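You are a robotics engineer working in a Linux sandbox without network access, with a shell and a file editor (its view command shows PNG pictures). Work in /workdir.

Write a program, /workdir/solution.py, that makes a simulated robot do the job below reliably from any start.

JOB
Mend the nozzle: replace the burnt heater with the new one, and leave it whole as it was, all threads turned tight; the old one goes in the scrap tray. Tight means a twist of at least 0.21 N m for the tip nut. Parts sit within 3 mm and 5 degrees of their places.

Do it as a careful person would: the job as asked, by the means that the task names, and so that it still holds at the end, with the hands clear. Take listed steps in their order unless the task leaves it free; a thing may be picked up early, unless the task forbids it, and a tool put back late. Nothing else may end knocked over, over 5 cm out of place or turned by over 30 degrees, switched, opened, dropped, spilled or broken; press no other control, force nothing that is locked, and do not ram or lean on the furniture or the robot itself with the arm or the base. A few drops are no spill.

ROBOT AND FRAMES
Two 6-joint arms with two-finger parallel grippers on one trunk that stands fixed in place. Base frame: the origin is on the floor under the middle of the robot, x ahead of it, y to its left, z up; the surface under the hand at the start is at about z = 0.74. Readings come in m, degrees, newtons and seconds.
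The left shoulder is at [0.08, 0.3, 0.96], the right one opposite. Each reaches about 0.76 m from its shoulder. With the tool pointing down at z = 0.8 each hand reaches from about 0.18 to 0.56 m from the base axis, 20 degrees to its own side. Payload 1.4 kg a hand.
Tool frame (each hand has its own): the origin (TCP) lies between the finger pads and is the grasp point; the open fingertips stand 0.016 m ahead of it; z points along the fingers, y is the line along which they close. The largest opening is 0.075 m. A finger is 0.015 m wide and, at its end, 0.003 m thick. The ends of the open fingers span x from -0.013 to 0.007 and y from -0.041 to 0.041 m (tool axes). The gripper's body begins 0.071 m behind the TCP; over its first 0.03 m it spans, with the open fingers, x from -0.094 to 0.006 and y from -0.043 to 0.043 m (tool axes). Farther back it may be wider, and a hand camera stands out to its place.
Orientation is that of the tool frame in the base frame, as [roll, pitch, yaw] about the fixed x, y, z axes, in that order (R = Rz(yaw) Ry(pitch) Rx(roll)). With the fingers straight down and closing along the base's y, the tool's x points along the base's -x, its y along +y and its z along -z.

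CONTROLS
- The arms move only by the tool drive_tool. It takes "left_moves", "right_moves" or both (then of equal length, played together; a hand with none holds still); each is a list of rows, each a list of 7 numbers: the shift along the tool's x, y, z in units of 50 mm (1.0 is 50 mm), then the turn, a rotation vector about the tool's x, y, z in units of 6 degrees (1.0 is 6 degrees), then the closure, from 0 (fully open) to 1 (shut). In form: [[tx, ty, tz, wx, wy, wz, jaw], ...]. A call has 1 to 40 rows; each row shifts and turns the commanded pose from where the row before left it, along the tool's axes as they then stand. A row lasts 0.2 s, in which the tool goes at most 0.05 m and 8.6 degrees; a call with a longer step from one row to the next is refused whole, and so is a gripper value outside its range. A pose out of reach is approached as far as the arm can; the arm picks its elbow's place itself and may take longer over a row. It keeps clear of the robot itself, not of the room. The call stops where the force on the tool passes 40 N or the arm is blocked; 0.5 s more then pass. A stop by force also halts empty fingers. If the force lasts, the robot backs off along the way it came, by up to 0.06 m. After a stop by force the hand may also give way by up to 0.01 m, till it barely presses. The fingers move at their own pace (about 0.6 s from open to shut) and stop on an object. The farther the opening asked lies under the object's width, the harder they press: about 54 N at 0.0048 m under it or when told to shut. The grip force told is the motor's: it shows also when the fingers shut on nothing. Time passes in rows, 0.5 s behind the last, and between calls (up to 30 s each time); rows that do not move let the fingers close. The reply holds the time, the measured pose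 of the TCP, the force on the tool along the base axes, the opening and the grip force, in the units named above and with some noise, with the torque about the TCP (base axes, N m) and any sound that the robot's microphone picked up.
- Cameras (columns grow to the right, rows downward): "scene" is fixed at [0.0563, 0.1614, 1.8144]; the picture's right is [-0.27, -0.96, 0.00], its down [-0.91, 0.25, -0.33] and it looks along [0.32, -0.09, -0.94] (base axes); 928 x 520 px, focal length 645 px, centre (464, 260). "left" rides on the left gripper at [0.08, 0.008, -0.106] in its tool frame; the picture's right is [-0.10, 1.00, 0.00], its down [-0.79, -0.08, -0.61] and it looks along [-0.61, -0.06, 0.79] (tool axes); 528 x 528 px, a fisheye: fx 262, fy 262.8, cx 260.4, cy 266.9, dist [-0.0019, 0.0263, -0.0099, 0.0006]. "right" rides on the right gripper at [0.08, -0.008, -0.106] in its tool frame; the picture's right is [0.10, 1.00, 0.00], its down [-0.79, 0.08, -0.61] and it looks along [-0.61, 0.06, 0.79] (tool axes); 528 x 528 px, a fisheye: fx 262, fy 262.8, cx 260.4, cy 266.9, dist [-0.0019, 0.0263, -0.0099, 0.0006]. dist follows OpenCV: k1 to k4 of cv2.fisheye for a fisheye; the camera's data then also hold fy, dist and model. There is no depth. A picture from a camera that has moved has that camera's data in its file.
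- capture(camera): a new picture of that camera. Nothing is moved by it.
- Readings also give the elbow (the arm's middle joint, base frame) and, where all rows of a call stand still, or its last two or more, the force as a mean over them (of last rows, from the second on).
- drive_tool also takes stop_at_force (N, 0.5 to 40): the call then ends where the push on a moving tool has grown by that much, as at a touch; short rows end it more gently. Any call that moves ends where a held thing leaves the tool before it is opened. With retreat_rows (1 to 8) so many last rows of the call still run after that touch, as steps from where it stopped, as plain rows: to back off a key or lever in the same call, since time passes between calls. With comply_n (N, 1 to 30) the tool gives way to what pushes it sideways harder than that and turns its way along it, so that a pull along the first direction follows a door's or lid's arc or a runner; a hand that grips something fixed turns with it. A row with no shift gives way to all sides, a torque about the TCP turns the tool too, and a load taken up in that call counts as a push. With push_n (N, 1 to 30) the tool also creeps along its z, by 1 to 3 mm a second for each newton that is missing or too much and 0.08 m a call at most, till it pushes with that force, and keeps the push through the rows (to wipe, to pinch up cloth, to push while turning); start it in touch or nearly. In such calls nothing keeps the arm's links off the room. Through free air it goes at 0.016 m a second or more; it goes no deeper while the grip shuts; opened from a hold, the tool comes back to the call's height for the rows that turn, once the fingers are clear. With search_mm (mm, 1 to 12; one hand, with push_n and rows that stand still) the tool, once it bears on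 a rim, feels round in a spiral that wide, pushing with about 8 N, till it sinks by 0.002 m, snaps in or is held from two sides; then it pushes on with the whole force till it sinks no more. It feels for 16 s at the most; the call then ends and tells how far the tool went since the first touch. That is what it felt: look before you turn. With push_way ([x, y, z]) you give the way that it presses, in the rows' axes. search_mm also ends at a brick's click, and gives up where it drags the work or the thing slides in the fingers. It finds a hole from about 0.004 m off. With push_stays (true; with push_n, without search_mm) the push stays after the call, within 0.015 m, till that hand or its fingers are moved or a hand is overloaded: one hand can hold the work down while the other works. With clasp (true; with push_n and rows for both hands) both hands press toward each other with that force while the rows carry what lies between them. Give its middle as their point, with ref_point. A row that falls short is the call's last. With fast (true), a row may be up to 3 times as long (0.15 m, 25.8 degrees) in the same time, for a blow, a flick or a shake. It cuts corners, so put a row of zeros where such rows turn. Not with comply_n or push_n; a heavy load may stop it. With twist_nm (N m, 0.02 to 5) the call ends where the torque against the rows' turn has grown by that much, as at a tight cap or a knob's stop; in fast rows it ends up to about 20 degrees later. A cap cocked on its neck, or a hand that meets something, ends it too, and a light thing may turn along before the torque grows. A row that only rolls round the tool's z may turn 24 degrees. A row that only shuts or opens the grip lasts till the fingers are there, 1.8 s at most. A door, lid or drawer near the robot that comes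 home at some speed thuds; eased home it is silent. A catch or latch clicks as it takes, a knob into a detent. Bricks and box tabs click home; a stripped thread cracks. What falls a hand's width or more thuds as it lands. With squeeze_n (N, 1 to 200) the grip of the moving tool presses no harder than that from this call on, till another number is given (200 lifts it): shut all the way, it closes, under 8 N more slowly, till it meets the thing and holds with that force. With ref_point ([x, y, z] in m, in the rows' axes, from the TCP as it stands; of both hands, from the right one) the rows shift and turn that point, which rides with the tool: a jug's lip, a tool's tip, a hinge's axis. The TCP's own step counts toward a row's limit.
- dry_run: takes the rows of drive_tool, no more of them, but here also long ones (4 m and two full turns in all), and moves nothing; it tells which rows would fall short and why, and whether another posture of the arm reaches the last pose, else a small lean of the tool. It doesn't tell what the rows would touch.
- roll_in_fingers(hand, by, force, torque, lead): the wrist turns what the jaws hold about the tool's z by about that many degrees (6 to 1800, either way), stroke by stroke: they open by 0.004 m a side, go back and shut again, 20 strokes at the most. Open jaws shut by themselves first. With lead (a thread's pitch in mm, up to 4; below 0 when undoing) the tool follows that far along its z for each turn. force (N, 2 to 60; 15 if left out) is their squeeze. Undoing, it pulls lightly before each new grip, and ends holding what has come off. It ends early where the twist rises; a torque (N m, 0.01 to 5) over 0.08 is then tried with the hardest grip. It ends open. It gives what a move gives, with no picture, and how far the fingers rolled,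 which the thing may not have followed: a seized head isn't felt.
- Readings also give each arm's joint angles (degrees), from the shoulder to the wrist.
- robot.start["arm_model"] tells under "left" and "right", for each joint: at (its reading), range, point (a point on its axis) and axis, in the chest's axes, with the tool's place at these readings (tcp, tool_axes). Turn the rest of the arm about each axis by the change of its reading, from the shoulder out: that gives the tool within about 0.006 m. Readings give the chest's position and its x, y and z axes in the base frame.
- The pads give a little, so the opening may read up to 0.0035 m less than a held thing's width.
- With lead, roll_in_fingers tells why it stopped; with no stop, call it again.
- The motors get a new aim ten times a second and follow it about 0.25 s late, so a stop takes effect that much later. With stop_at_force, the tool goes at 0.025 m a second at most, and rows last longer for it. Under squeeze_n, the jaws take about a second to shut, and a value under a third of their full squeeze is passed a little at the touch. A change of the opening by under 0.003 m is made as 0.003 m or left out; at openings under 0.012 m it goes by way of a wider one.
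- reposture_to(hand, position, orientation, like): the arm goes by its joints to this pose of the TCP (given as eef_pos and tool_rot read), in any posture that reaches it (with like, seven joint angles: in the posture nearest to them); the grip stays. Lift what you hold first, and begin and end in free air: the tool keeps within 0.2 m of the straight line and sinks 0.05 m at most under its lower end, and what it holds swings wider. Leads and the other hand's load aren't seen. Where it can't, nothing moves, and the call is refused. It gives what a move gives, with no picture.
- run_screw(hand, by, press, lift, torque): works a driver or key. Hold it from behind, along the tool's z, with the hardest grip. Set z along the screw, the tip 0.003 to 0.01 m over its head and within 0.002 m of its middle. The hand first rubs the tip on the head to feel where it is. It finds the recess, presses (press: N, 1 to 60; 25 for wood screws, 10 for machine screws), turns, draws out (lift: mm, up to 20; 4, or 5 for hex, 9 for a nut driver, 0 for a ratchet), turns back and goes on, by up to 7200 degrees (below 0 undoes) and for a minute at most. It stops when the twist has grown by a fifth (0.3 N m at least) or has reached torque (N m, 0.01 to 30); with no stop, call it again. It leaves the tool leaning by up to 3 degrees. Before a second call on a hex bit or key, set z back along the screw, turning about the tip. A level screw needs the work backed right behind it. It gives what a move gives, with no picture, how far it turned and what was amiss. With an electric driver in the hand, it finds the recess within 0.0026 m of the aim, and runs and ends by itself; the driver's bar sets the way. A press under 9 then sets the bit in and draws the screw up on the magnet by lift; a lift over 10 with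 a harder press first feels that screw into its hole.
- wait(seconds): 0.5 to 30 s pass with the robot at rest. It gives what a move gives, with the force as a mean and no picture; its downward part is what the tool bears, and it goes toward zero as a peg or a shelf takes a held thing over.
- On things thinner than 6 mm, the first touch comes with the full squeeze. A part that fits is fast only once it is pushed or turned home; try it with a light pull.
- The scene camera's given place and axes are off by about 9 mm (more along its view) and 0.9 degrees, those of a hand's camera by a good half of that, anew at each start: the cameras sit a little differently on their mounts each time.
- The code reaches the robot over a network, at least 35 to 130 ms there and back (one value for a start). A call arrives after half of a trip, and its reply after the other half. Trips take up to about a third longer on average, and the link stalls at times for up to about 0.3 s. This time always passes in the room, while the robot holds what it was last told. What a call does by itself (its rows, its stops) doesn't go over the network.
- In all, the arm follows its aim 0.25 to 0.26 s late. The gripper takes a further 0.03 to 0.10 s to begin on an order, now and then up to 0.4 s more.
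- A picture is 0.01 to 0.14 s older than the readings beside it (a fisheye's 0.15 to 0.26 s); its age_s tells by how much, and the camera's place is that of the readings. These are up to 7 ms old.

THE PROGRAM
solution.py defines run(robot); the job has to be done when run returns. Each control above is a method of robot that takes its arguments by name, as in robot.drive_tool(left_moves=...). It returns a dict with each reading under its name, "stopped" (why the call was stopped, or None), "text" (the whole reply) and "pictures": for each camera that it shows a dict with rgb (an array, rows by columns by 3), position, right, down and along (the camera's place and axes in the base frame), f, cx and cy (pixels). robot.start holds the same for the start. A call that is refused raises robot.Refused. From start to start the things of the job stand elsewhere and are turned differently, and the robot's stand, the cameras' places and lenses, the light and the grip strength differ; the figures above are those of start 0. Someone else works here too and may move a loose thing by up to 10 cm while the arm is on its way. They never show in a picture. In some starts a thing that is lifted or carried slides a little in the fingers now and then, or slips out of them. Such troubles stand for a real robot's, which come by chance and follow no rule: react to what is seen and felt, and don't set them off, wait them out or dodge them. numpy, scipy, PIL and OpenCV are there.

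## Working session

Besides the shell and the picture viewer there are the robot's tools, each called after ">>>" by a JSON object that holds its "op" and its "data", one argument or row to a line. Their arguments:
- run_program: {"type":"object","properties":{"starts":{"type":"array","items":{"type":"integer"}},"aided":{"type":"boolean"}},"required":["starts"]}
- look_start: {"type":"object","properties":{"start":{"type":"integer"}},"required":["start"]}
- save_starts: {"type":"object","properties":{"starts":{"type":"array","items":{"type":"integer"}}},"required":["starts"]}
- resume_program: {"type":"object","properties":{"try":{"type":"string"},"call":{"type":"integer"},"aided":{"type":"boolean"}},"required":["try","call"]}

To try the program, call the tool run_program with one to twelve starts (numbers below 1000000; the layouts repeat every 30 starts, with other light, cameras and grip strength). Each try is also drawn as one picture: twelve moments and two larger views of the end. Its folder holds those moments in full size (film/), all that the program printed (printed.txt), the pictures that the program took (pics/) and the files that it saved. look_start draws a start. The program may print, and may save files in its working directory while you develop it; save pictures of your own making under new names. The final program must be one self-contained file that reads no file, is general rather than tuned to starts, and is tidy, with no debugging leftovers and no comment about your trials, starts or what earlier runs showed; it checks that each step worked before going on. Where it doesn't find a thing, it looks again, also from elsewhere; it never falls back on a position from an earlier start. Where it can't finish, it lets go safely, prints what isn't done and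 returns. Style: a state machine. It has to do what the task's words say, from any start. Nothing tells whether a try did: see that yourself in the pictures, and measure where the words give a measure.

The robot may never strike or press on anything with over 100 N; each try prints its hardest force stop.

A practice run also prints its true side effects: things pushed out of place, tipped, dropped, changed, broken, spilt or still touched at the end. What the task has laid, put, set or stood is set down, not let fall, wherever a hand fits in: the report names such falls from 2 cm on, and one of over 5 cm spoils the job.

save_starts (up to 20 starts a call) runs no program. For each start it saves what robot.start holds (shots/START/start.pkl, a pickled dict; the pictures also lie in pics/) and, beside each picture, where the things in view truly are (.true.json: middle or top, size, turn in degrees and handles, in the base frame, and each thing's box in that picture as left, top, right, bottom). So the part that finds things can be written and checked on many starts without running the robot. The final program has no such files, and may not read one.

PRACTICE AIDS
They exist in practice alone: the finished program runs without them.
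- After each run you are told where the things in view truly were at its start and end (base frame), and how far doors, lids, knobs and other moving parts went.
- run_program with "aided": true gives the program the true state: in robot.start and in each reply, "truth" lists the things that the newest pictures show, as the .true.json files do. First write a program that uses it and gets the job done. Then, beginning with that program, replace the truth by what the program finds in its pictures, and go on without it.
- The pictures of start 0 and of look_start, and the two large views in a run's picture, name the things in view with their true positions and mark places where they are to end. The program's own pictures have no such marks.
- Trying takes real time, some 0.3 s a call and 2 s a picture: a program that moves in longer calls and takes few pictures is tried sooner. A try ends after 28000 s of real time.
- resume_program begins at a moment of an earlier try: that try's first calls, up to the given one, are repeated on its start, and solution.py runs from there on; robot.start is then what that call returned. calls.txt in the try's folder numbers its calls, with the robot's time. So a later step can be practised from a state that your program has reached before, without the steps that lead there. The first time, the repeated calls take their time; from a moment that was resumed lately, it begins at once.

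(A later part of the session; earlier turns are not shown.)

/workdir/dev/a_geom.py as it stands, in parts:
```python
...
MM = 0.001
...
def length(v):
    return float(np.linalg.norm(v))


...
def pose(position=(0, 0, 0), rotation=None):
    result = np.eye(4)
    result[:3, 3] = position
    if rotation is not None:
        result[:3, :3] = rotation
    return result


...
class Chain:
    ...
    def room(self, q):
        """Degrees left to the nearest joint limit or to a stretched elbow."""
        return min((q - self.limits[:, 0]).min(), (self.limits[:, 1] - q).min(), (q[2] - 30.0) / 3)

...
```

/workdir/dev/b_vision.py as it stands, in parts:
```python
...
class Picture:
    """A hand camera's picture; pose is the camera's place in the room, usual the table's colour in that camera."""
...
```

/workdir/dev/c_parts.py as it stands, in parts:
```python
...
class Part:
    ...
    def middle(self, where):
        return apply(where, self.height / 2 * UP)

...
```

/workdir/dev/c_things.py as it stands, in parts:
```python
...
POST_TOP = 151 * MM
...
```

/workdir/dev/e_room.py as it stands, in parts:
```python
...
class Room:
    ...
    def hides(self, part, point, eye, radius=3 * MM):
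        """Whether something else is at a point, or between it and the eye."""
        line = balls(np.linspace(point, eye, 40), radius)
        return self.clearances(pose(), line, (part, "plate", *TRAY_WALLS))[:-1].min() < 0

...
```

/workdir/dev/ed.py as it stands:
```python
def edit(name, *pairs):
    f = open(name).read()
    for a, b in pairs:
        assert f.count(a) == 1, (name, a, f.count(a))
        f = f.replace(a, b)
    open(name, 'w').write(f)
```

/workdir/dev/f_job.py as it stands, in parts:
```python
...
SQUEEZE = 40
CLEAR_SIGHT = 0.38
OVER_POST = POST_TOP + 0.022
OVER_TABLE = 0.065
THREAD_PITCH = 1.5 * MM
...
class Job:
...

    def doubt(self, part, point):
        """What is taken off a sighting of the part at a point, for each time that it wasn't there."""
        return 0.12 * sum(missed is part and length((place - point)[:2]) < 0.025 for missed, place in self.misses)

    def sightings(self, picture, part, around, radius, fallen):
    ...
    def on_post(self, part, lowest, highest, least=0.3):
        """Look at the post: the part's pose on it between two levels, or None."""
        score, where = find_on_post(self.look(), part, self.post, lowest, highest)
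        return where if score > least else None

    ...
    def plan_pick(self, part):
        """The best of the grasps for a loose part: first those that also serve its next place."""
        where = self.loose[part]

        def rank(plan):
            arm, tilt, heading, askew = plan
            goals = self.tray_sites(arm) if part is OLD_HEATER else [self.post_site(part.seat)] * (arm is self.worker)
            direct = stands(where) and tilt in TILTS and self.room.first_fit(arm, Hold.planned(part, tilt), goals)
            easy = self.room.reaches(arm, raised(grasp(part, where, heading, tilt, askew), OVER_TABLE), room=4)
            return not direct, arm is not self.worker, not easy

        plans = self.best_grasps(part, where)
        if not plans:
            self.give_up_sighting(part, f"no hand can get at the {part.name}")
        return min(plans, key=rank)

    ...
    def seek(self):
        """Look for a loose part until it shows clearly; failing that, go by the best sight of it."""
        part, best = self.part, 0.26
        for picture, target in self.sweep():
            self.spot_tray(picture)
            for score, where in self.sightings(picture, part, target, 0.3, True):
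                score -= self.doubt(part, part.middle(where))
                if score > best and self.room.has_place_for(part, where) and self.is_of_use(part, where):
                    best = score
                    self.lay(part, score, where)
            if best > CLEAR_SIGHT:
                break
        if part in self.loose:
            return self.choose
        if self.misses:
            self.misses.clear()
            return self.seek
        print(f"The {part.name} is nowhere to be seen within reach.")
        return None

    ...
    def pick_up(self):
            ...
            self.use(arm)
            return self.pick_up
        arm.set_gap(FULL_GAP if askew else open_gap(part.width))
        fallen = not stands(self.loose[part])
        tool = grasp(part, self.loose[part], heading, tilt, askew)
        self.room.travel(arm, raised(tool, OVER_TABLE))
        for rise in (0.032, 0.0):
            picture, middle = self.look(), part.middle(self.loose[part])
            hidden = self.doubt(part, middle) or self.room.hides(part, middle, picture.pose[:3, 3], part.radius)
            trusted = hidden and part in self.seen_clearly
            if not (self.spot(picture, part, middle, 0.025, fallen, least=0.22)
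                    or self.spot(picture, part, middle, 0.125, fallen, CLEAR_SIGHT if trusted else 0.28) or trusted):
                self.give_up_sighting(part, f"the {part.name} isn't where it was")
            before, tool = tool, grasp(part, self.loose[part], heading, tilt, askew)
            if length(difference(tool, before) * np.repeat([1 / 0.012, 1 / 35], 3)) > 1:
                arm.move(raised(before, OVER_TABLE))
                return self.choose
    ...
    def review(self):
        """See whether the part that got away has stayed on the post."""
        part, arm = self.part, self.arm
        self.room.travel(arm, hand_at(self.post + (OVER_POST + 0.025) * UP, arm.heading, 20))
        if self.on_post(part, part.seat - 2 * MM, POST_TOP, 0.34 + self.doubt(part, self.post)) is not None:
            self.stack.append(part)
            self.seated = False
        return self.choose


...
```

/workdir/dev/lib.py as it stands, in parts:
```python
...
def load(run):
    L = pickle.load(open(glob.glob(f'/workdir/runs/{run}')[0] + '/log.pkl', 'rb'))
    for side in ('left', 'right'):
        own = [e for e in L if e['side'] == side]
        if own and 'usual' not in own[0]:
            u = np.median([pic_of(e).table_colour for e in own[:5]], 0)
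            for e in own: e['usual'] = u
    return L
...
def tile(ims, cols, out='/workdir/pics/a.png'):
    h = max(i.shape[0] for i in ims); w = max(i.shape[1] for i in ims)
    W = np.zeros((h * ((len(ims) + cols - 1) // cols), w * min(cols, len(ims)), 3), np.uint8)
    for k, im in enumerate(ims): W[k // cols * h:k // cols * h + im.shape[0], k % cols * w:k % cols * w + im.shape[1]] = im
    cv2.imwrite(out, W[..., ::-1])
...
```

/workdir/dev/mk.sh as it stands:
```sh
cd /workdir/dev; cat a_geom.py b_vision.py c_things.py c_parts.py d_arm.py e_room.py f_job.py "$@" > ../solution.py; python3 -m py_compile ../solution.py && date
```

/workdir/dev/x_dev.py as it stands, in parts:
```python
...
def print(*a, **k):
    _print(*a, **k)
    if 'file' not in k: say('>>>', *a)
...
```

```bash
cd /workdir/dev; cat lib.py | head -60; cat x_dev.py; cat t35.py
```

```text
import sys, pickle, glob
exec(open('/workdir/dev/a_geom.py').read()); exec(open('/workdir/dev/b_vision.py').read()); exec(open('/workdir/dev/c_things.py').read()); exec(open('/workdir/dev/c_parts.py').read())
np.set_printoptions(precision=4, suppress=True, linewidth=200)
def load(run):
    L = pickle.load(open(glob.glob(f'/workdir/runs/{run}')[0] + '/log.pkl', 'rb'))
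    for side in ('left', 'right'):
        own = [e for e in L if e['side'] == side]
        if own and 'usual' not in own[0]:
            u = np.median([pic_of(e).table_colour for e in own[:5]], 0)
            for e in own: e['usual'] = u
    return L
def cam_of(e): return e['tool'] @ e['mount']
def overlay(e, curves, box, z=4, cam=None, gamma=.75):
    pic = Picture(e['pic']); cam = cam_of(e) if cam is None else cam
    im = (255 * (pic.rgb[box[1]:box[3], box[0]:box[2]] / 255) ** gamma).astype(np.uint8)
    im = cv2.resize(im, None, fx=z, fy=z, interpolation=cv2.INTER_CUBIC)
    for pts in curves:
        px = (pic.project(apply(inverse(cam), pts)) - box[:2] + .5) * z - .5
        for p in px: cv2.circle(im, (int(round(p[0])), int(round(p[1]))), 1, (255, 0, 255), -1)
    return im
def tile(ims, cols, out='/workdir/pics/a.png'):
    h = max(i.shape[0] for i in ims); w = max(i.shape[1] for i in ims)
    W = np.zeros((h * ((len(ims) + cols - 1) // cols), w * min(cols, len(ims)), 3), np.uint8)
    for k, im in enumerate(ims): W[k // cols * h:k // cols * h + im.shape[0], k % cols * w:k % cols * w + im.shape[1]] = im
    cv2.imwrite(out, W[..., ::-1])
def side_rect(e, n, z0, z1, half=25, s=8):
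    pic = Picture(e['pic']); cam = cam_of(e)
    v = unit((n - cam[:3, 3]) * [1, 1, 0]); a = np.cross(v, UP)
    xs = np.arange(-half, half, 1 / s); zs = np.arange(z1, z0, -1 / s)
    P = n + (xs[None, :, None] * a + zs[:, None, None] * UP) * MM
    im = sample(pic.rgb, pic.project(apply(inverse(cam), P.reshape(-1, 3))).reshape(len(zs), len(xs), 2))
    im = (255 * (im / 255) ** .75).astype(np.uint8)
    for z in range(z0, z1, 10):
        y = int((z1 - z) * s); cv2.line(im, (0, y), (30, y), (255, 255, 0), 1); cv2.putText(im, str(z), (0, y - 2), 0, .45, (255, 255, 0), 1)
    for x in range(-20, 21, 5):
        for y in range(0, im.shape[0], 20): im[y:y + 3, int((x + half) * s)] = (255, 0, 255)
    return im
def top_rect(e, c, half=24, s=8, cam=None):
    pic = Picture(e['pic']); cam = cam_of(e) if cam is None else cam
    xs = np.arange(-half, half, 1 / s)
    P = np.asarray(c) + (xs[None, :, None] * np.array([1., 0, 0]) - xs[:, None, None] * np.array([0, 1., 0])) * MM
    im = sample(pic.rgb, pic.project(apply(inverse(cam), P.reshape(-1, 3))).reshape(len(xs), len(xs), 2))
    im = (255 * (im / 255) ** .6).astype(np.uint8)
    for x in range(-20, 21, 5):
        for y in range(-20, 21, 5): cv2.circle(im, (int((x + half) * s), int((y + half) * s)), 1, (255, 0, 255), -1)
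    return im
import json
def layout(i):
    T={}
    for c in ('scene','left','right'):
        d=json.load(open(f'/workdir/shots/{i}/pics/000_{c}.true.json'))
        d=d if isinstance(d,list) else d.get('things',d)
        for t in d: T[t['name']]=t
    return T
def start_of(i): return pickle.load(open(f'/workdir/shots/{i}/start.pkl','rb'))
def pic_of(e):
    p = Picture(e['pic'], e.get('usual')); p.pose = cam_of(e); p.covers = placed_solids(inverse(e['mount']), hand_solids(e['gap'])); return p
def draw(pic, solids, where, box=(0,0,528,528), z=1):
    pts,_,_ = outline_marks(pic, placed_solids(inverse(pic.pose)@where, solids) + pic.covers)
    im = cv2.resize((255*(pic.rgb[box[1]:box[3], box[0]:box[2]]/255)**.75).astype(np.uint8), None, fx=z, fy=z, interpolation=cv2.INTER_CUBIC)


# ---- development harness ----
import pickle, io, os, time, traceback
np.set_printoptions(precision=4, suppress=True, linewidth=200)
LOG, OUT, STATE = [], open('dev.txt', 'w'), dict(name='', clock=0.0, truth={}, calls=0)
PARTS = {p.name: p for p in (CAP, NUT, RING, TUBE, OLD_HEATER, NEW_HEATER)}
RESUME = None
STOP_AT = FIRST = None
def say(*a):
    print(f"[{STATE['calls']:4d} {STATE['clock']:6.1f}]", *a, file=OUT, flush=True)
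_print = print
def print(*a, **k):
    _print(*a, **k)
    if 'file' not in k: say('>>>', *a)
class Counted:
    def __init__(self, robot): self._r, self.start, self.Refused = robot, robot.start, robot.Refused
    def __getattr__(self, name):
        f = getattr(self._r, name)
        def g(*a, **k):
            r = f(*a, **k); STATE['calls'] += 1; STATE['clock'] = r.get('clock', STATE['clock']); STATE['reply'] = r
            if name == 'capture': STATE['truth'] = {t['name']: t for t in r.get('truth', [])}
            extra = [l for l in r['text'].split('\n') if l and not l.startswith(('left', 'right', 'chest', 'clock'))]
            if name != 'capture' and (extra or r['stopped']): say('   !!', r['stopped'], extra)
            return r
        return g
def angle_between(a, b): return math.degrees(math.acos(np.clip(unit(a) @ unit(b), -1, 1)))
def mm(v): return (np.asarray(v) * 1000).round(1)
def rel(job, p): return mm(np.asarray(p) - job.post) if job.fixture is not None else mm(p)
def true_of(job, name):
    t = STATE['truth'].get(name)
    if t is None: return None
    ny = round(job.post[1] / 0.05) * 0.05
    R = turn([0, 0, wrapped(bearing(job.fixture[:3, 0]), 180)])
    return R @ (np.array(t['centre']) - [0.48, STATE.get('ny', ny), 0.74]) + job.post, t['tilt']
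def wrap(cls, name, after):
    f = getattr(cls, name)
    def g(self, *a, **k):
        r = f(self, *a, **k); after(self, r, *a, **k); return r
    setattr(cls, name, g)
def after_look(job, pic):
    a = job.arm
    for n in ('shield tube', 'tip cap'):
        if 'ny' not in STATE and n in STATE['truth']: STATE['ny'] = round(STATE['truth'][n]['centre'][1] / .05) * .05
    LOG.append(dict(tag=STATE['name'], call=STATE['calls'], side=a.side, pic=pic.data, usual=a.table_colour, tool=a.pose, mount=a.mount, gap=a.gap, truth=STATE['truth'], N=job.fixture, ok=pic.sighted,
                    hold=a.hold and (a.hold.part.name, a.hold.inhand), loose={p.name: w for p, w in job.loose.items()}, stack=[p.name for p in job.stack]))
    s = f'  look#{len(LOG)-1} sighted={pic.sighted} trim={(a.calibration.trim*[1e3,1e3,1e3,1,1,1]).round(1)}'
    if a.hold:
        h = a.hold; t = true_of(job, h.part.name)
        s += f' held share={h.shown:.2f} foot_in_tool={mm(h.inhand[:3,3])} axis={h.inhand[:3,2].round(3)} lean={angle_between(a.load[:3,2],UP):.1f} foot={rel(job,a.load[:3,3])}'
        if t: s += f' err={mm(h.part.middle(a.load)-t[0])} truetilt={t[1]}'
    say(s)
def after_spot(job, r, pic, part, around, radius, *a, **k):
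    t = true_of(job, part.name)
    say(f'  spot {part.name} r={radius} -> {r}', r and mm(job.loose[part][:3, 3]), f"axis={job.loose[part][:3,2].round(2)} err={mm(part.middle(job.loose[part]) - t[0])} truetilt={t[1]} scores={STATE['scores']}" if r and t else ('true', mm(t[0]), t[1], STATE['scores']) if t else '')
def after_send(a, r, commands, rest=0, **k):
    j = STATE['job']
    say(f"      {a.side[0]} n={len(commands)} {'foot' if a.hold else 'grip'}={rel(j, a.load[:3,3] if a.hold else apply(a.pose, GRIP_POINT))} hd={bearing(a.pose[:3,1])-90:.1f} lag={a.lag.round(1)} F={np.round(STATE['reply'][a.side+'_wrist_force'],0)} Mz={a.torque[2]} gap={a.gap*1000:.1f} {k or ''}")
def after_lay(job, r, part, score, where):
    t = true_of(job, part.name)
    if STATE['name'] == 'seek': say(f'  lay {part.name}', mm(part.middle(where)), f"axis={where[:3,2].round(2)}", t and f"err={mm(part.middle(where) - t[0])} truetilt={t[1]}", STATE['scores'])
wrap(Job, 'lay', after_lay); wrap(Job, 'look', after_look); wrap(Job, 'spot', after_spot); wrap(Arm, 'send', after_send)
wrap(Job, 'spot_tray', lambda j, r, p: say('  tray', r, r and mm(j.tray[:3, 3])))
_sp = search_part
def search_part(*a):
    r = _sp(*a); STATE['scores'] = [(round(float(s), 2), round(float(w[2, 2]))) for s, w in r[:4]]; return r
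DROPS = {}
_follow = Arm.follow
def follow(arm, path, *a, **k):
    key = (STATE['name'], arm.hold and arm.hold.part.name)
    if DROPS.get(key) and len(path) > 6:
        n = max(1, min(len(path) - 2, round(DROPS[key].pop(0) * len(path))))
        _follow(arm, path[:n]); name = arm.hold.part.name; arm.hold = None
        arm.jaw = 1 - (arm.gap + .008) / FULL_GAP; _follow(arm, path[n:n + 2]); arm.set_gap(0.0)
        raise Trouble(f'(test drop) the {name} has left the fingers')
    return _follow(arm, path, *a, **k)
Arm.follow = follow
_fop = find_on_post
def find_on_post(pic, part, post, *levels):
    sc, w = _fop(pic, part, post, *levels); t = STATE['truth'].get(part.name)
    say(f'  on_post {part.name} at {mm(w[:3,3]-post)} yaw={bearing(w[:3,0])%60:.1f} lean={angle_between(w[:3,2],UP):.1f} score={sc:.2f}', t and f"true z={(t['centre'][2]-.74-part.height/2)*1000:.1f} yaw={t['yaw']%60} tilt={t['tilt']}")
    return sc, w
class P(pickle.Pickler):
    def persistent_id(self, o):
        if isinstance(o, Counted): return ('robot',)
        if isinstance(o, Part): return ('part', o.name)
        if isinstance(o, type) and globals().get(o.__name__) is o and o.__module__ == Job.__module__: return ('class', o.__name__)
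class U(pickle.Unpickler):
    def persistent_load(self, i): return STATE['robot'] if i[0] == 'robot' else PARTS[i[1]] if i[0] == 'part' else globals()[i[1]]
class Halt(BaseException): pass
def staged(name):
    f = getattr(Job, name)
    def g(job):
        STATE['name'] = name
        with open(f"cp_{STATE['calls']}.pkl", 'wb') as o: P(o).dump((job, name, STATE.get('ny')))
        say(f"== {name} part={job.part and job.part.name} arm={job.arm.side} stack={len(job.stack)} cpu={time.process_time():.0f}")
        if STOP_AT and STOP_AT(job, name): raise Halt
        return f(job)
    setattr(Job, name, g)
for _n in 'survey seek seek_tray take_off draw_off unscrew pick_up park scrap put_on leave_on start_nut tighten press_cap inspect recover review wind_up'.split():
    if hasattr(Job, _n): staged(_n)
def run(robot):
    robot = STATE['robot'] = Counted(robot)
    try:
        if RESUME:
            job, name, ny = U(open(f'/workdir/runs/{RESUME[0]}/cp_{RESUME[1]}.pkl', 'rb')).load(); STATE['calls'] = RESUME[1]
            if ny is not None: STATE['ny'] = ny
        else:
            job, name = Job(robot), 'survey'
        STATE['job'] = job
        job.run(FIRST(job, name) if FIRST else getattr(job, name))
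    except Halt: pass
    except Exception: print(traceback.format_exc())
    finally:
        pickle.dump(LOG, open('log.pkl', 'wb'))
        _print('end', STATE['name'], 'clock', STATE['clock'], 'calls', STATE['calls'])
import glob, re
for f in sorted(glob.glob('/workdir/runs/0[2-4]*/dev.txt')):
    st = ''; n = []
    for l in open(f):
        if '== ' in l: st = l.split()[3] if l[1] == ' ' else l.split('== ')[1].split()[0]
        if (m := re.search(r'lag=\[([^]]*)\]', l)) and max(abs(float(v)) for v in m.group(1).split()[:5]) > 5: n.append((st, l))
    if n: print(f[14:-8], len(n), n[0][0], re.sub(r'\s+', ' ', n[0][1])[:120])
```

```bash
cd /workdir/dev; cp *.py bak3/ 2>/dev/null; cat > /tmp/p.py <<'E'
import sys; sys.path.insert(0,'/workdir/dev')
from ed import edit
edit('a_geom.py', ('''        """Degrees left to the nearest joint limit or to a stretched elbow."""
        return min((q - self.limits[:, 0]).min(), (self.limits[:, 1] - q).min(), (q[2] - 30.0) / 3)''',
'''        """Degrees left to the nearest joint limit, or to an elbow that is stretched or folded up to the shoulder."""
        return min((q - self.limits[:, 0]).min(), (self.limits[:, 1] - q).min(), (q[2] - 30.0) / 3, 163.0 - q[2])'''))
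edit('f_job.py', ('''    def doubt(self, part, point):
        """What is taken off a sighting of the part at a point, for each time that it wasn't there."""
        return 0.12 * sum(missed is part and length((place - point)[:2]) < 0.025 for missed, place in self.misses)
''', '''    def misses_at(self, part, point):
        """How often the part has turned out not to be had at a point."""
        return sum(missed is part and length((place - point)[:2]) < 0.025 for missed, place in self.misses)
'''),
('''score -= self.doubt(part, part.middle(where))''', '''score -= DOUBT * self.misses_at(part, part.middle(where))'''),
('''hidden = self.doubt(part, middle) or self.room.hides(part, middle, picture.pose[:3, 3], part.radius)''',
 '''hidden = self.misses_at(part, middle) or self.room.hides(part, middle, picture.pose[:3, 3], part.radius)'''),
('''        if self.on_post(part, part.seat - 2 * MM, POST_TOP, 0.34 + self.doubt(part, self.post)) is not None:''',
 '''        least = 0.34 + DOUBT * self.misses_at(part, self.post)
        if self.on_post(part, part.seat - 2 * MM, POST_TOP, least) is not None:'''),
('''CLEAR_SIGHT = 0.38
''', '''CLEAR_SIGHT = 0.38
DOUBT = 0.12
'''),
('''        """The best of the grasps for a loose part: first those that also serve its next place."""''',
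 '''        """A grasp for a loose part: first those that also serve its next place, and after a miss the next best."""'''),
('''        return min(plans, key=rank)''', '''        return sorted(plans, key=rank)[self.misses_at(part, part.middle(where)) % len(plans)]'''))
E
python3 /tmp/p.py; grep -n "doubt" *.py | grep -v "^t[0-9]"; sh mk.sh x_dev.py; python3 unused.py | head
```

```text
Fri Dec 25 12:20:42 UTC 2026
unused [('io', 1962), ('os', 1962), ('__getattr__', 1976), ('persistent_id', 2042), ('persistent_load', 2047), ('_', 147)]
after_spot {'pic', 'around'}
after_send {'rest', 'r'}
after_lay {'score', 'r'}
long [2003, 2004, 2008, 2013, 2016, 2019, 2039, 2045, 2047, 2054, 2058, 2064] lines 2074
blank [1968, 1971, 1974, 1985, 1986, 1987, 1988, 1994, 1999, 2011, 2014, 2017, 2023, 2027, 2037, 2041, 2046, 2048, 2049, 2060]
```

>>> {"op": "run_program", "data": {
  "starts": [56,86,58,65,66,67,68,69],
  "aided": true
}}

```text
start 56: the program ran to its end; ended at 1026 s after 741 calls; force stops 0; side effects: none; picture: runs/047_start56/film.png
truly, at the start (base frame, m): new heater middle [0.334, 0.174, 0.768], turned -122.0 degrees; shield tube middle [0.48, 0.2, 0.823], turned -90.0 degrees; insulating ring middle [0.48, 0.2, 0.853], turned -90.0 degrees; tip nut middle [0.48, 0.2, 0.865], turned -90.0 degrees; tip cap middle [0.48, 0.2, 0.881], turned -90.0 degrees; burnt heater middle [0.48, 0.2, 0.817], turned -90.0 degrees; scrap top [0.481, -0.011, 0.744], turned 97.0 degrees; core middle [0.249, 0.18, 0.764], turned -78.0 degrees; scrap tray middle [0.481, -0.011, 0.754], turned 97.0 degrees; leaflet middle [0.749, 0.073, 0.873], turned -98.0 degrees
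truly, at the end (base frame, m): new heater middle [0.48, 0.2, 0.817], turned -113.0 degrees; shield tube middle [0.479, 0.2, 0.823], turned -89.0 degrees; insulating ring middle [0.48, 0.2, 0.853], turned -91.0 degrees; tip nut middle [0.48, 0.2, 0.865], turned -62.0 degrees; tip cap middle [0.48, 0.2, 0.881], turned -89.0 degrees; burnt heater middle [0.481, -0.009, 0.771], turned -104.0 degrees; scrap top [0.481, -0.011, 0.744], turned 97.0 degrees; core middle [0.249, 0.18, 0.764], turned -78.0 degrees
The nozzle is mended.
end wind_up clock 1025.9 calls 741

start 86: the program ran to its end; ended at 1180 s after 826 calls; force stops 0; side effects: none; picture: runs/047_start86/film.png
truly, at the start (base frame, m): new heater middle [0.334, 0.174, 0.768], turned -122.0 degrees; shield tube middle [0.48, 0.2, 0.823], turned -90.0 degrees; insulating ring middle [0.48, 0.2, 0.853], turned -90.0 degrees; tip nut middle [0.48, 0.2, 0.865], turned -90.0 degrees; tip cap middle [0.48, 0.2, 0.881], turned -90.0 degrees; burnt heater middle [0.48, 0.2, 0.817], turned -90.0 degrees; scrap top [0.481, -0.011, 0.744], turned 97.0 degrees; core middle [0.249, 0.18, 0.764], turned -78.0 degrees; scrap tray middle [0.481, -0.011, 0.754], turned 97.0 degrees; leaflet middle [0.749, 0.073, 0.873], turned -98.0 degrees
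truly, at the end (base frame, m): new heater middle [0.48, 0.2, 0.817], turned -113.0 degrees; shield tube middle [0.48, 0.2, 0.823], turned -91.0 degrees; insulating ring middle [0.48, 0.2, 0.853], turned -92.0 degrees; tip nut middle [0.48, 0.2, 0.865], turned -63.0 degrees; tip cap middle [0.48, 0.2, 0.881], turned -89.0 degrees; burnt heater middle [0.484, -0.014, 0.771], turned -114.0 degrees; scrap top [0.481, -0.011, 0.744], turned 97.0 degrees; core middle [0.249, 0.18, 0.764], turned -78.0 degrees
Trouble: the tip nut came to rest 106 mm off the surface.
The nozzle is mended.
end wind_up clock 1179.9 calls 826

start 58: the program ran to its end; ended at 1862 s after 1419 calls; force stops 0; side effects: none; picture: runs/047_start58/film.png
truly, at the start (base frame, m): new heater middle [0.426, 0.052, 0.768], turned 158.0 degrees; shield tube middle [0.48, 0.15, 0.823], turned -90.0 degrees; insulating ring middle [0.48, 0.15, 0.853], turned -90.0 degrees; tip nut middle [0.48, 0.15, 0.865], turned -90.0 degrees; tip cap middle [0.48, 0.15, 0.881], turned -90.0 degrees; burnt heater middle [0.48, 0.15, 0.817], turned -90.0 degrees; scrap top [0.565, -0.006, 0.744], turned 89.0 degrees; core middle [0.249, 0.13, 0.764], turned -78.0 degrees; scrap tray middle [0.565, -0.006, 0.754], turned 89.0 degrees; leaflet middle [0.787, 0.144, 0.873], turned -74.0 degrees
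truly, at the end (base frame, m): shield tube middle [0.48, 0.15, 0.823], turned -92.0 degrees; insulating ring middle [0.48, 0.15, 0.853], turned -91.0 degrees; tip nut middle [0.48, 0.15, 0.865], turned -68.0 degrees; tip cap middle [0.48, 0.15, 0.881], turned -91.0 degrees; burnt heater middle [0.56, 0.014, 0.771], turned -104.0 degrees; scrap top [0.565, -0.006, 0.744], turned 89.0 degrees; core middle [0.249, 0.13, 0.764], turned -78.0 degrees
Trouble: the insulating ring has left the fingers.
Trouble: the burnt heater has left the fingers.
Trouble: the burnt heater has left the fingers.
Trouble: the tip nut has left the fingers.
The nozzle is mended.
end wind_up clock 1862.1 calls 1419

start 65: the program ran to its end; ended at 1058 s after 774 calls; force stops 0; side effects: none; picture: runs/047_start65/film.png
truly, at the start (base frame, m): new heater middle [0.537, 0.319, 0.768], turned -35.0 degrees; shield tube middle [0.48, 0.2, 0.823], turned -90.0 degrees; insulating ring middle [0.48, 0.2, 0.853], turned -90.0 degrees; tip nut middle [0.48, 0.2, 0.865], turned -90.0 degrees; tip cap middle [0.48, 0.2, 0.881], turned -90.0 degrees; burnt heater middle [0.48, 0.2, 0.817], turned -90.0 degrees; scrap top [0.512, 0.014, 0.744], turned 22.0 degrees; core middle [0.249, 0.18, 0.764], turned -78.0 degrees; scrap tray middle [0.512, 0.014, 0.754], turned 22.0 degrees; leaflet middle [0.755, 0.088, 0.873], turned -87.0 degrees
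truly, at the end (base frame, m): shield tube middle [0.48, 0.2, 0.823], turned -90.0 degrees; insulating ring middle [0.48, 0.2, 0.853], turned -109.0 degrees; tip nut middle [0.48, 0.2, 0.865], turned -60.0 degrees; tip cap middle [0.48, 0.2, 0.881], turned -87.0 degrees; burnt heater middle [0.514, 0.012, 0.771], turned -108.0 degrees; scrap top [0.512, 0.014, 0.744], turned 22.0 degrees; core middle [0.249, 0.18, 0.764], turned -78.0 degrees
The nozzle is mended.
end wind_up clock 1058.2 calls 774

start 66: the program ran to its end; ended at 1045 s after 739 calls; force stops 0; side effects: none; picture: runs/047_start66/film.png
truly, at the start (base frame, m): new heater middle [0.399, 0.016, 0.768], turned 19.0 degrees; shield tube middle [0.48, 0.1, 0.823], turned -90.0 degrees; insulating ring middle [0.48, 0.1, 0.853], turned -90.0 degrees; tip nut middle [0.48, 0.1, 0.865], turned -90.0 degrees; tip cap middle [0.48, 0.1, 0.881], turned -90.0 degrees; burnt heater middle [0.48, 0.1, 0.817], turned -90.0 degrees; scrap top [0.565, -0.064, 0.744], turned -84.0 degrees; core middle [0.249, 0.08, 0.764], turned -78.0 degrees; scrap tray middle [0.565, -0.064, 0.754], turned -84.0 degrees; leaflet middle [0.751, 0.153, 0.873], turned -87.0 degrees
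truly, at the end (base frame, m): shield tube middle [0.479, 0.1, 0.823], turned -92.0 degrees; insulating ring middle [0.48, 0.1, 0.853], turned -95.0 degrees; tip nut middle [0.48, 0.1, 0.865], turned -79.0 degrees; tip cap middle [0.48, 0.1, 0.881], turned -90.0 degrees; burnt heater middle [0.555, -0.043, 0.771], turned -100.0 degrees; scrap top [0.565, -0.064, 0.744], turned -84.0 degrees; core middle [0.249, 0.08, 0.764], turned -78.0 degrees
The nozzle is mended.
end wind_up clock 1044.9 calls 739

start 67: the program ran to its end; ended at 1051 s after 794 calls; force stops 0; side effects: none; picture: runs/047_start67/film.png
truly, at the start (base frame, m): new heater middle [0.574, -0.01, 0.768], turned 83.0 degrees; shield tube middle [0.48, 0.05, 0.823], turned -90.0 degrees; insulating ring middle [0.48, 0.05, 0.853], turned -90.0 degrees; tip nut middle [0.48, 0.05, 0.865], turned -90.0 degrees; tip cap middle [0.48, 0.05, 0.881], turned -90.0 degrees; burnt heater middle [0.48, 0.05, 0.817], turned -90.0 degrees; scrap top [0.456, -0.197, 0.744], turned 146.0 degrees; scrap tray middle [0.456, -0.197, 0.754], turned 146.0 degrees; core middle [0.249, 0.03, 0.764], turned -78.0 degrees
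truly, at the end (base frame, m): new heater middle [0.48, 0.05, 0.817], turned 110.0 degrees; shield tube middle [0.48, 0.05, 0.823], turned -97.0 degrees; insulating ring middle [0.48, 0.05, 0.853], turned 153.0 degrees; tip nut middle [0.48, 0.05, 0.865], turned -99.0 degrees; tip cap middle [0.48, 0.05, 0.881], turned -90.0 degrees; burnt heater middle [0.451, -0.177, 0.771], turned -120.0 degrees; scrap top [0.456, -0.197, 0.744], turned 146.0 degrees; scrap tray middle [0.456, -0.197, 0.754], turned 146.0 degrees; core middle [0.249, 0.03, 0.764], turned -78.0 degrees
The nozzle is mended.
end wind_up clock 1050.5 calls 794

start 68: the program ran to its end; ended at 1038 s after 770 calls; force stops 0; side effects: none; picture: runs/047_start68/film.png
truly, at the start (base frame, m): new heater middle [0.407, 0.176, 0.768], turned 140.0 degrees; shield tube middle [0.48, 0.15, 0.823], turned -90.0 degrees; insulating ring middle [0.48, 0.15, 0.853], turned -90.0 degrees; tip nut middle [0.48, 0.15, 0.865], turned -90.0 degrees; tip cap middle [0.48, 0.15, 0.881], turned -90.0 degrees; burnt heater middle [0.48, 0.15, 0.817], turned -90.0 degrees; scrap top [0.529, -0.044, 0.744], turned -3.0 degrees; core middle [0.249, 0.13, 0.764], turned -78.0 degrees; scrap tray middle [0.529, -0.044, 0.754], turned -3.0 degrees; leaflet middle [0.731, 0.116, 0.873], turned -94.0 degrees
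truly, at the end (base frame, m): shield tube middle [0.48, 0.15, 0.823], turned -94.0 degrees; insulating ring middle [0.48, 0.15, 0.853], turned -93.0 degrees; tip nut middle [0.48, 0.15, 0.865], turned -70.0 degrees; tip cap middle [0.48, 0.15, 0.881], turned -92.0 degrees; burnt heater middle [0.51, -0.034, 0.771], turned -108.0 degrees; scrap top [0.529, -0.044, 0.744], turned -3.0 degrees; core middle [0.249, 0.13, 0.764], turned -78.0 degrees
Trouble: the new heater has left the fingers.
The nozzle is mended.
end wind_up clock 1038.1 calls 770

start 69: the program ran to its end; ended at 1116 s after 821 calls; force stops 0; side effects: none; picture: runs/047_start69/film.png
truly, at the start (base frame, m): new heater middle [0.568, 0.092, 0.768], turned -135.0 degrees; shield tube middle [0.48, 0.1, 0.823], turned -90.0 degrees; insulating ring middle [0.48, 0.1, 0.853], turned -90.0 degrees; tip nut middle [0.48, 0.1, 0.865], turned -90.0 degrees; tip cap middle [0.48, 0.1, 0.881], turned -90.0 degrees; burnt heater middle [0.48, 0.1, 0.817], turned -90.0 degrees; scrap top [0.514, -0.117, 0.744], turned 108.0 degrees; scrap tray middle [0.514, -0.117, 0.754], turned 108.0 degrees; core middle [0.249, 0.08, 0.764], turned -78.0 degrees; leaflet middle [0.737, 0.191, 0.873], turned -85.0 degrees
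truly, at the end (base frame, m): new heater middle [0.48, 0.1, 0.817], turned -119.0 degrees; shield tube middle [0.48, 0.1, 0.823], turned -92.0 degrees; insulating ring middle [0.48, 0.1, 0.853], turned -92.0 degrees; tip nut middle [0.48, 0.1, 0.865], turned -74.0 degrees; tip cap middle [0.48, 0.1, 0.881], turned -91.0 degrees; burnt heater middle [0.503, -0.1, 0.771], turned -90.0 degrees; scrap top [0.514, -0.117, 0.744], turned 108.0 degrees; core middle [0.249, 0.08, 0.764], turned -78.0 degrees; scrap tray middle [0.514, -0.117, 0.754], turned 108.0 degrees
Trouble: the new heater has left the fingers.
The nozzle is mended.
end wind_up clock 1115.7 calls 821
```

```bash
cd /workdir/runs/047_start86; n=$(grep -n "came to rest" dev.txt | head -1 | cut -d: -f1); sed -n "$((n-16)),$((n+22))p" dev.txt | cut -c1-250
```

```text
[ 190  315.6] == draw_off part=tip nut arm=left stack=4 cpu=8
[ 191  317.4]       l n=5 foot=[ -2.4  -1.5 166.1] hd=45.2 lag=[-0.1 -0.9 -1.2  0.9  0.4 -0.3] F=[-1.  0. -1.] Mz=0.01 gap=28.2 
[ 193  318.5]   look#19 sighted=True trim=[-0.1  0.6 -0.4  0.2  0.1 -0. ] held share=0.90 foot_in_tool=[ 4.9 -0.2 18.1] axis=[-0.249  0.004 -0.969] lean=1.1 foot=[ -3.   -0.6 165.7] err=[ 1.   0.  -0.8] truetilt=0
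[ 193  318.5] == park part=tip nut arm=left stack=3 cpu=8
[ 194  325.4]       l n=28 foot=[-60.3 145.1  63.6] hd=5.8 lag=[ 0.   0.4  0.5 -0.8 -0.1 -0.1] F=[ 0. -0.  0.] Mz=0.04 gap=28.2 
[ 196  326.6]   look#20 sighted=True trim=[ 0.   0.2  0.3 -0.1  0.1  0.1] held share=0.92 foot_in_tool=[ 4.9 -0.3 18.2] axis=[-0.245  0.009 -0.969] lean=0.8 foot=[-60.2 144.7  64.2] err=[-0.1  1.2 -1.3] truetilt=2
[ 197  329.4]       l n=8 foot=[ 20.9 148.7  62.3] hd=5.3 lag=[ 0.2  0.3 -0.5  0.6 -0.1 -0.4] F=[-2.  0.  0.] Mz=0.0 gap=28.2 
[ 199  330.5]   look#21 sighted=True trim=[ 0.2  0.1  0.3 -0.1 -0.   0.1] held share=0.91 foot_in_tool=[ 4.8 -0.3 18.4] axis=[-0.241  0.008 -0.971] lean=0.5 foot=[ 21.4 148.5  62.3] err=[ 0.9  0.6 -2.2] truetilt=2
[ 200  335.3]       l n=18 foot=[-188.9  192.5   65.2] hd=29.6 lag=[-0.1 -0.6  0.4 -0.9  0.4  0.7] F=[ 2.  0. -0.] Mz=0.0 gap=28.2 
[ 202  336.5]   look#22 sighted=True trim=[ 0.1  0.1 -0.2 -0.2  0.1 -0.1] held share=0.88 foot_in_tool=[ 4.9 -0.3 18.1] axis=[-0.245  0.01  -0.969] lean=1.0 foot=[-189.4  192.6   64.6] err=[-0.3  1.9 -0.9] truetilt=2
[ 203  339.8]       l n=11 foot=[-107.   336.9   61.9] hd=36.6 lag=[-0.2  0.3 -0.7  0.9 -0.3 -0.4] F=[-1. -1. -0.] Mz=0.03 gap=28.2 
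[ 205  341.0]   look#23 sighted=False trim=[ 0.1  0.1 -0.2 -0.2  0.1 -0.1] held share=0.92 foot_in_tool=[ 5.  -0.3 18. ] axis=[-0.248  0.012 -0.969] lean=0.9 foot=[-107.   336.9   62. ] err=[-0.2  2.7 -1.5] truetilt=2
[ 206  345.1]       l n=14 foot=[-254.6  238.9   64.3] hd=78.5 lag=[-0.1 -0.4  0.1 -0.6  0.6  0.7] F=[ 0.  1. -1.] Mz=0.01 gap=28.2 
[ 208  346.3]   look#24 sighted=False trim=[ 0.1  0.1 -0.2 -0.2  0.1 -0.1] held share=0.87 foot_in_tool=[ 4.9 -0.2 18.1] axis=[-0.244  0.012 -0.97 ] lean=0.3 foot=[-254.5  239.3   64.8] err=[-0.5  2.9 -0.7] truetilt=2
[ 209  347.3]       l n=7 foot=[-255.2  239.    60.7] hd=78.7 lag=[  0.2  13.9   5.6 -19.2  -0.2   0.4] F=[-0. -1.  0.] Mz=0.05 gap=28.2 
[ 210  349.0]       l n=3 foot=[-252.1  241.4  106.5] hd=79.2 lag=[ -0.2   8.3   7.3 -15.8  -0.4  -0. ] F=[-2. -1. -0.] Mz=-0.02 gap=28.2 
[ 210  349.0] >>> Trouble: the tip nut came to rest 106 mm off the surface.
[ 210  349.0] == recover part=tip nut arm=left stack=3 cpu=9
[ 211  350.1]       l n=1 foot=[-254.4  239.   153.4] hd=79.0 lag=[ -0.2   3.8   8.8 -13.   -0.1  -0.1] F=[-1. -0. -2.] Mz=-0.06 gap=28.2 
[ 212  351.3]       l n=1 foot=[-255.7  237.9  199.3] hd=79.1 lag=[ -0.    0.6  10.2 -11.3  -0.   -0.1] F=[ 0.  0. -1.] Mz=0.01 gap=28.2 
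[ 212  351.3] == park part=tip nut arm=left stack=3 cpu=9
[ 213  356.1]       l n=17 foot=[-94.1 352.6 115.1] hd=37.4 lag=[  0.3   5.5   4.9 -10.8  -0.8  -0.5] F=[-1. -1. -0.] Mz=0.01 gap=28.2 
[ 216  358.1]   look#25 sighted=False trim=[ 0.1  0.1 -0.2 -0.2  0.1 -0.1] held share=0.91 foot_in_tool=[ 5.1 -0.3 17.9] axis=[-0.25   0.013 -0.968] lean=0.5 foot=[-87.4 356.4  68.3] err=[-0.1  2.4 -1.2] truetilt=1
[ 217  367.1]       l n=36 foot=[-124.8  -93.9   64.6] hd=-34.6 lag=[-0.   0.7  0.3 -0.7  0.1 -0.4] F=[ 0. -0. -0.] Mz=0.03 gap=28.2 
[ 219  368.2]   look#26 sighted=True trim=[ 0.1  0.  -0.5  0.2  0.  -0.1] held share=0.90 foot_in_tool=[ 4.8 -0.4 18.4] axis=[-0.247  0.012 -0.969] lean=0.7 foot=[-124.7  -94.1   63.7] err=[ 0.2 -1.7 -1.8] truetilt=2
[ 220  370.7]       l n=7 foot=[-125.4  -93.6    8.5] hd=-34.7 lag=[-0.4  0.4  0.6 -1.  -0.5 -0.6] F=[-1. -0.  0.] Mz=0.02 gap=28.2 
[ 221  372.0]       l n=2 foot=[-125.5  -94.     4.9] hd=-35.2 lag=[-0.3  0.8  0.  -0.4 -0.6 -0.3] F=[ 0. -0.  0.] Mz=0.04 gap=28.2 
[ 222  373.2]       l n=2 foot=[-125.   -94.1    1.5] hd=-35.0 lag=[-0.3  0.6 -0.6 -0.5 -0.2 -0.1] F=[-1.  0. -0.] Mz=-0.06 gap=28.2 
[ 223  374.5]       l n=2 foot=[-125.5  -93.1   -1.4] hd=-35.0 lag=[-0.4  0.5 -0.1 -1.  -0.3 -0.2] F=[-1.  0.  2.] Mz=-0.03 gap=28.2 
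[ 224  375.7]       l n=2 foot=[-125.3  -93.2   -1.7] hd=-35.0 lag=[-0.3  1.   0.  -1.3 -0.3 -0.1] F=[-1. -0.  4.] Mz=-0.02 gap=28.2 
[ 225  377.0]       l n=2 foot=[-125.3  -93.2   -1.9] hd=-35.0 lag=[-0.3  1.5  0.3 -1.9 -0.3 -0.2] F=[-1. -0.  4.] Mz=0.01 gap=28.2 
[ 226  378.4]       l n=3 foot=[-125.2  -93.3   -2.2] hd=-35.0 lag=[-0.3  2.   0.3 -2.3 -0.2 -0.1] F=[-1.  2.  8.] Mz=0.0 gap=28.2 
[ 227  379.3]       l n=1 foot=[-124.9  -93.6   -0.8] hd=-35.1 lag=[-0.1  0.2  0.1 -0.3 -0.  -0. ] F=[ 0. -1.  3.] Mz=-0.01 gap=28.2 
[ 228  380.8]       l n=0 grip=[-123.   -94.5   11.3] hd=-35.1 lag=[-0.   0.1  0.1 -0.3 -0.   0. ] F=[ 1. -0.  0.] Mz=-0.02 gap=53.3 
[ 229  382.4]       l n=4 grip=[-123.4  -93.7   74.6] hd=-35.1 lag=[ 0.1 -0.9 -0.6  0.6 -0.1  0.1] F=[-1. -1. -0.] Mz=-0.02 gap=53.3 
[ 231  383.6]   look#27 sighted=True trim=[ 0.7  1.1 -1.6  0.3  0.2  0. ]
[ 231  383.6]   spot tip nut r=0.025 -> True [350.   98.7 738.4] axis=[-0.  0.  1.] err=[ 0.2 -1.3 -1.1] truetilt=0 scores=[(0.73, 1), (0.73, 1), (0.72, 1), (0.58, 1)]
[ 231  383.6] == take_off part=insulating ring arm=left stack=3 cpu=11
[ 232  385.0]       l n=0 grip=[-122.1  -92.7   74.7] hd=-35.0 lag=[ 0.1 -0.7 -0.5  0.6 -0.1  0.1] F=[ 1.  0. -0.] Mz=0.0 gap=61.4 
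```

```bash
cd /workdir/dev; sed -n 60,89p lib.py; grep -n "def bare_table" -A28 c_things.py b_vision.py c_parts.py | cut -d- -f3- | head -50; grep -n "table_colour" *.py | grep -v "^[tevx][0-9_]*[a-z]*\.py\|^lib\|0.py" | head -20; cat > /tmp/v.py <<'E'
exec(open('/workdir/dev/lib.py').read())
L=load('047_start86')
tile([Picture(L[i]['pic']).rgb.astype(np.uint8) for i in (2,20,21,22,23,24)],3)
print(L[20]['usual'])
E
python3 /tmp/v.py
```

```text
    im = cv2.resize((255*(pic.rgb[box[1]:box[3], box[0]:box[2]]/255)**.75).astype(np.uint8), None, fx=z, fy=z, interpolation=cv2.INTER_CUBIC)
    for p in (pic.project(pts) - box[:2] + .5)*z - .5: cv2.circle(im, (int(round(p[0])), int(round(p[1]))), 0 if z < 3 else 1, (255,0,255), -1)
    return im
def draw_part(pic, part, where, z=4, half=50):
    pts,_,_ = outline_marks(pic, part.solids(inverse(pic.pose)@where) + pic.covers, 3)
    c = np.clip(pic.pixels(part.middle(where)).round().astype(int), half, 527-half); box=(c[0]-half,c[1]-half,c[0]+half,c[1]+half)
    im = cv2.resize((255*(pic.rgb[box[1]:box[3], box[0]:box[2]]/255)**.7).astype(np.uint8), None, fx=z, fy=z, interpolation=cv2.INTER_CUBIC)
    for p in (pic.project(pts) - box[:2] + .5)*z - .5: cv2.circle(im, (int(round(p[0])), int(round(p[1]))), 1, (255,0,255), -1)
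    return im
def part_by(name): return {p.name:p for p in (CAP,NUT,RING,TUBE,OLD_HEATER,NEW_HEATER)}[name]
def to_world(e, t):
    N=e['N']; tn=[v['centre'] for k,v in e['truth'].items() if k in('shield tube','tip cap')][0]
    R=turn([0,0,wrapped(bearing(N[:3,0]),180)])
    return R@(np.array(t)-[tn[0],tn[1],.74])+N[:3,3]
def tone_at(pic, part, where):
    view=inverse(pic.pose); body=silhouette(apply(view@where,part.hull))[0]; body=.75*body+.25*part.middle(view@where)
    t=sample(pic.tones,pic.project(body)[None])[0]; return np.median(t,0).round(2), t.std(0).round(2)
def true_place(L, e, name):
    t = e['truth'].get(name)
    if not t or 'centre' not in t: return None
    e0 = next(x for x in L if 'shield tube' in x['truth'] or 'tip cap' in x['truth'])
    return to_world(dict(N=e['N'], truth=e0['truth']), t['centre'])
def crop_at(e, p3, half=45, z=4):
    p = pic_of(e); c = np.clip(p.pixels(p3).round().astype(int), half, 527-half)
    return cv2.resize((255*(p.rgb[c[1]-half:c[1]+half,c[0]-half:c[0]+half]/255)**.7).astype(np.uint8),None,fx=z,fy=z,interpolation=cv2.INTER_CUBIC)
for _f in ('d_arm','e_room','f_job'): exec(open(f'/workdir/dev/{_f}.py').read())
class U(pickle.Unpickler):
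    def persistent_load(self, i): return None if i[0]=='robot' else part_by(i[1]) if i[0]=='part' else globals()[i[1]]
    def find_class(self, m, n): return Exception if n=='Refused' else super().find_class(m, n)
def checkpoint(run, call): return U(open(f'/workdir/runs/{run}/cp_{call}.pkl','rb')).load()[0]
c_things.py:84:def bare_table(picture):
    """The cells that a picture shows, and those of them that are bare table."""
    light, warmth, green = picture.tones.transpose(2, 0, 1)
    plain = (light > -0.6) & (light < 0.42) & (np.abs(warmth) < 0.14) & (np.abs(green) < 0.08)
    plain &= np.linalg.norm(picture.grain, axis=2) < 0.4
    return on_floor(picture, 1.0) > 0.9, on_floor(picture, plain) > 0.5


def find_leaflet(pictures):
    """The leaflet's foot, from the straight edge where the table gives way to paper."""
    def weights(x, y):
        depth = x + 0.089
        return np.sign(depth) * np.where(abs(y) < 0.21, 1, -1 * (depth > 0)) * (abs(depth) < 0.04) * (abs(y) < 0.24)

    paper = np.any([on_floor(picture, picture.tones[..., 0] > 0.35) > 0.5 for picture in pictures], 0)
    paper = cv2.morphologyEx(np.uint8(paper), cv2.MORPH_OPEN, np.ones((2, 2), np.uint8))
    paper = cv2.morphologyEx(paper, cv2.MORPH_CLOSE, np.ones((9, 9), np.uint8))
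    bare = np.any([bare_table(picture)[1] for picture in pictures], 0)
    return find_pattern(paper * ~bare, 0.28, weights, range(-44, 45, 2))


def find_stand(pictures):
    """How far forward the stand comes, from the two long edges of its front; the most that it can if none shows."""
    lines = np.stack(np.meshgrid(STAND_FRONTS, np.arange(-0.35, 0.36, 0.01), STAND_EDGES, indexing="ij"), -1)
    lines = lines.reshape(len(STAND_FRONTS), -1, 3)
    edges, shown = 0.0, 40.0
    for picture in pictures:
        pixels = picture.pixels(lines)
        normals = unit(picture.pixels(lines + [0, MM, 0]) - pixels) @ [[0, 1], [-1, 0]]
b_vision.py:65:    def table_colour(self):
b_vision.py:74:        return tones_of(cv2.GaussianBlur(self.rgb, (0, 0), 0.8), self.table_colour)
d_arm.py:131:        self.table_colour = picture.table_colour
d_arm.py:265:        picture = Picture(self.robot.capture(camera=self.side)["pictures"][self.side], self.table_colour)
[ 89.2646  95.5    111.5645]
```

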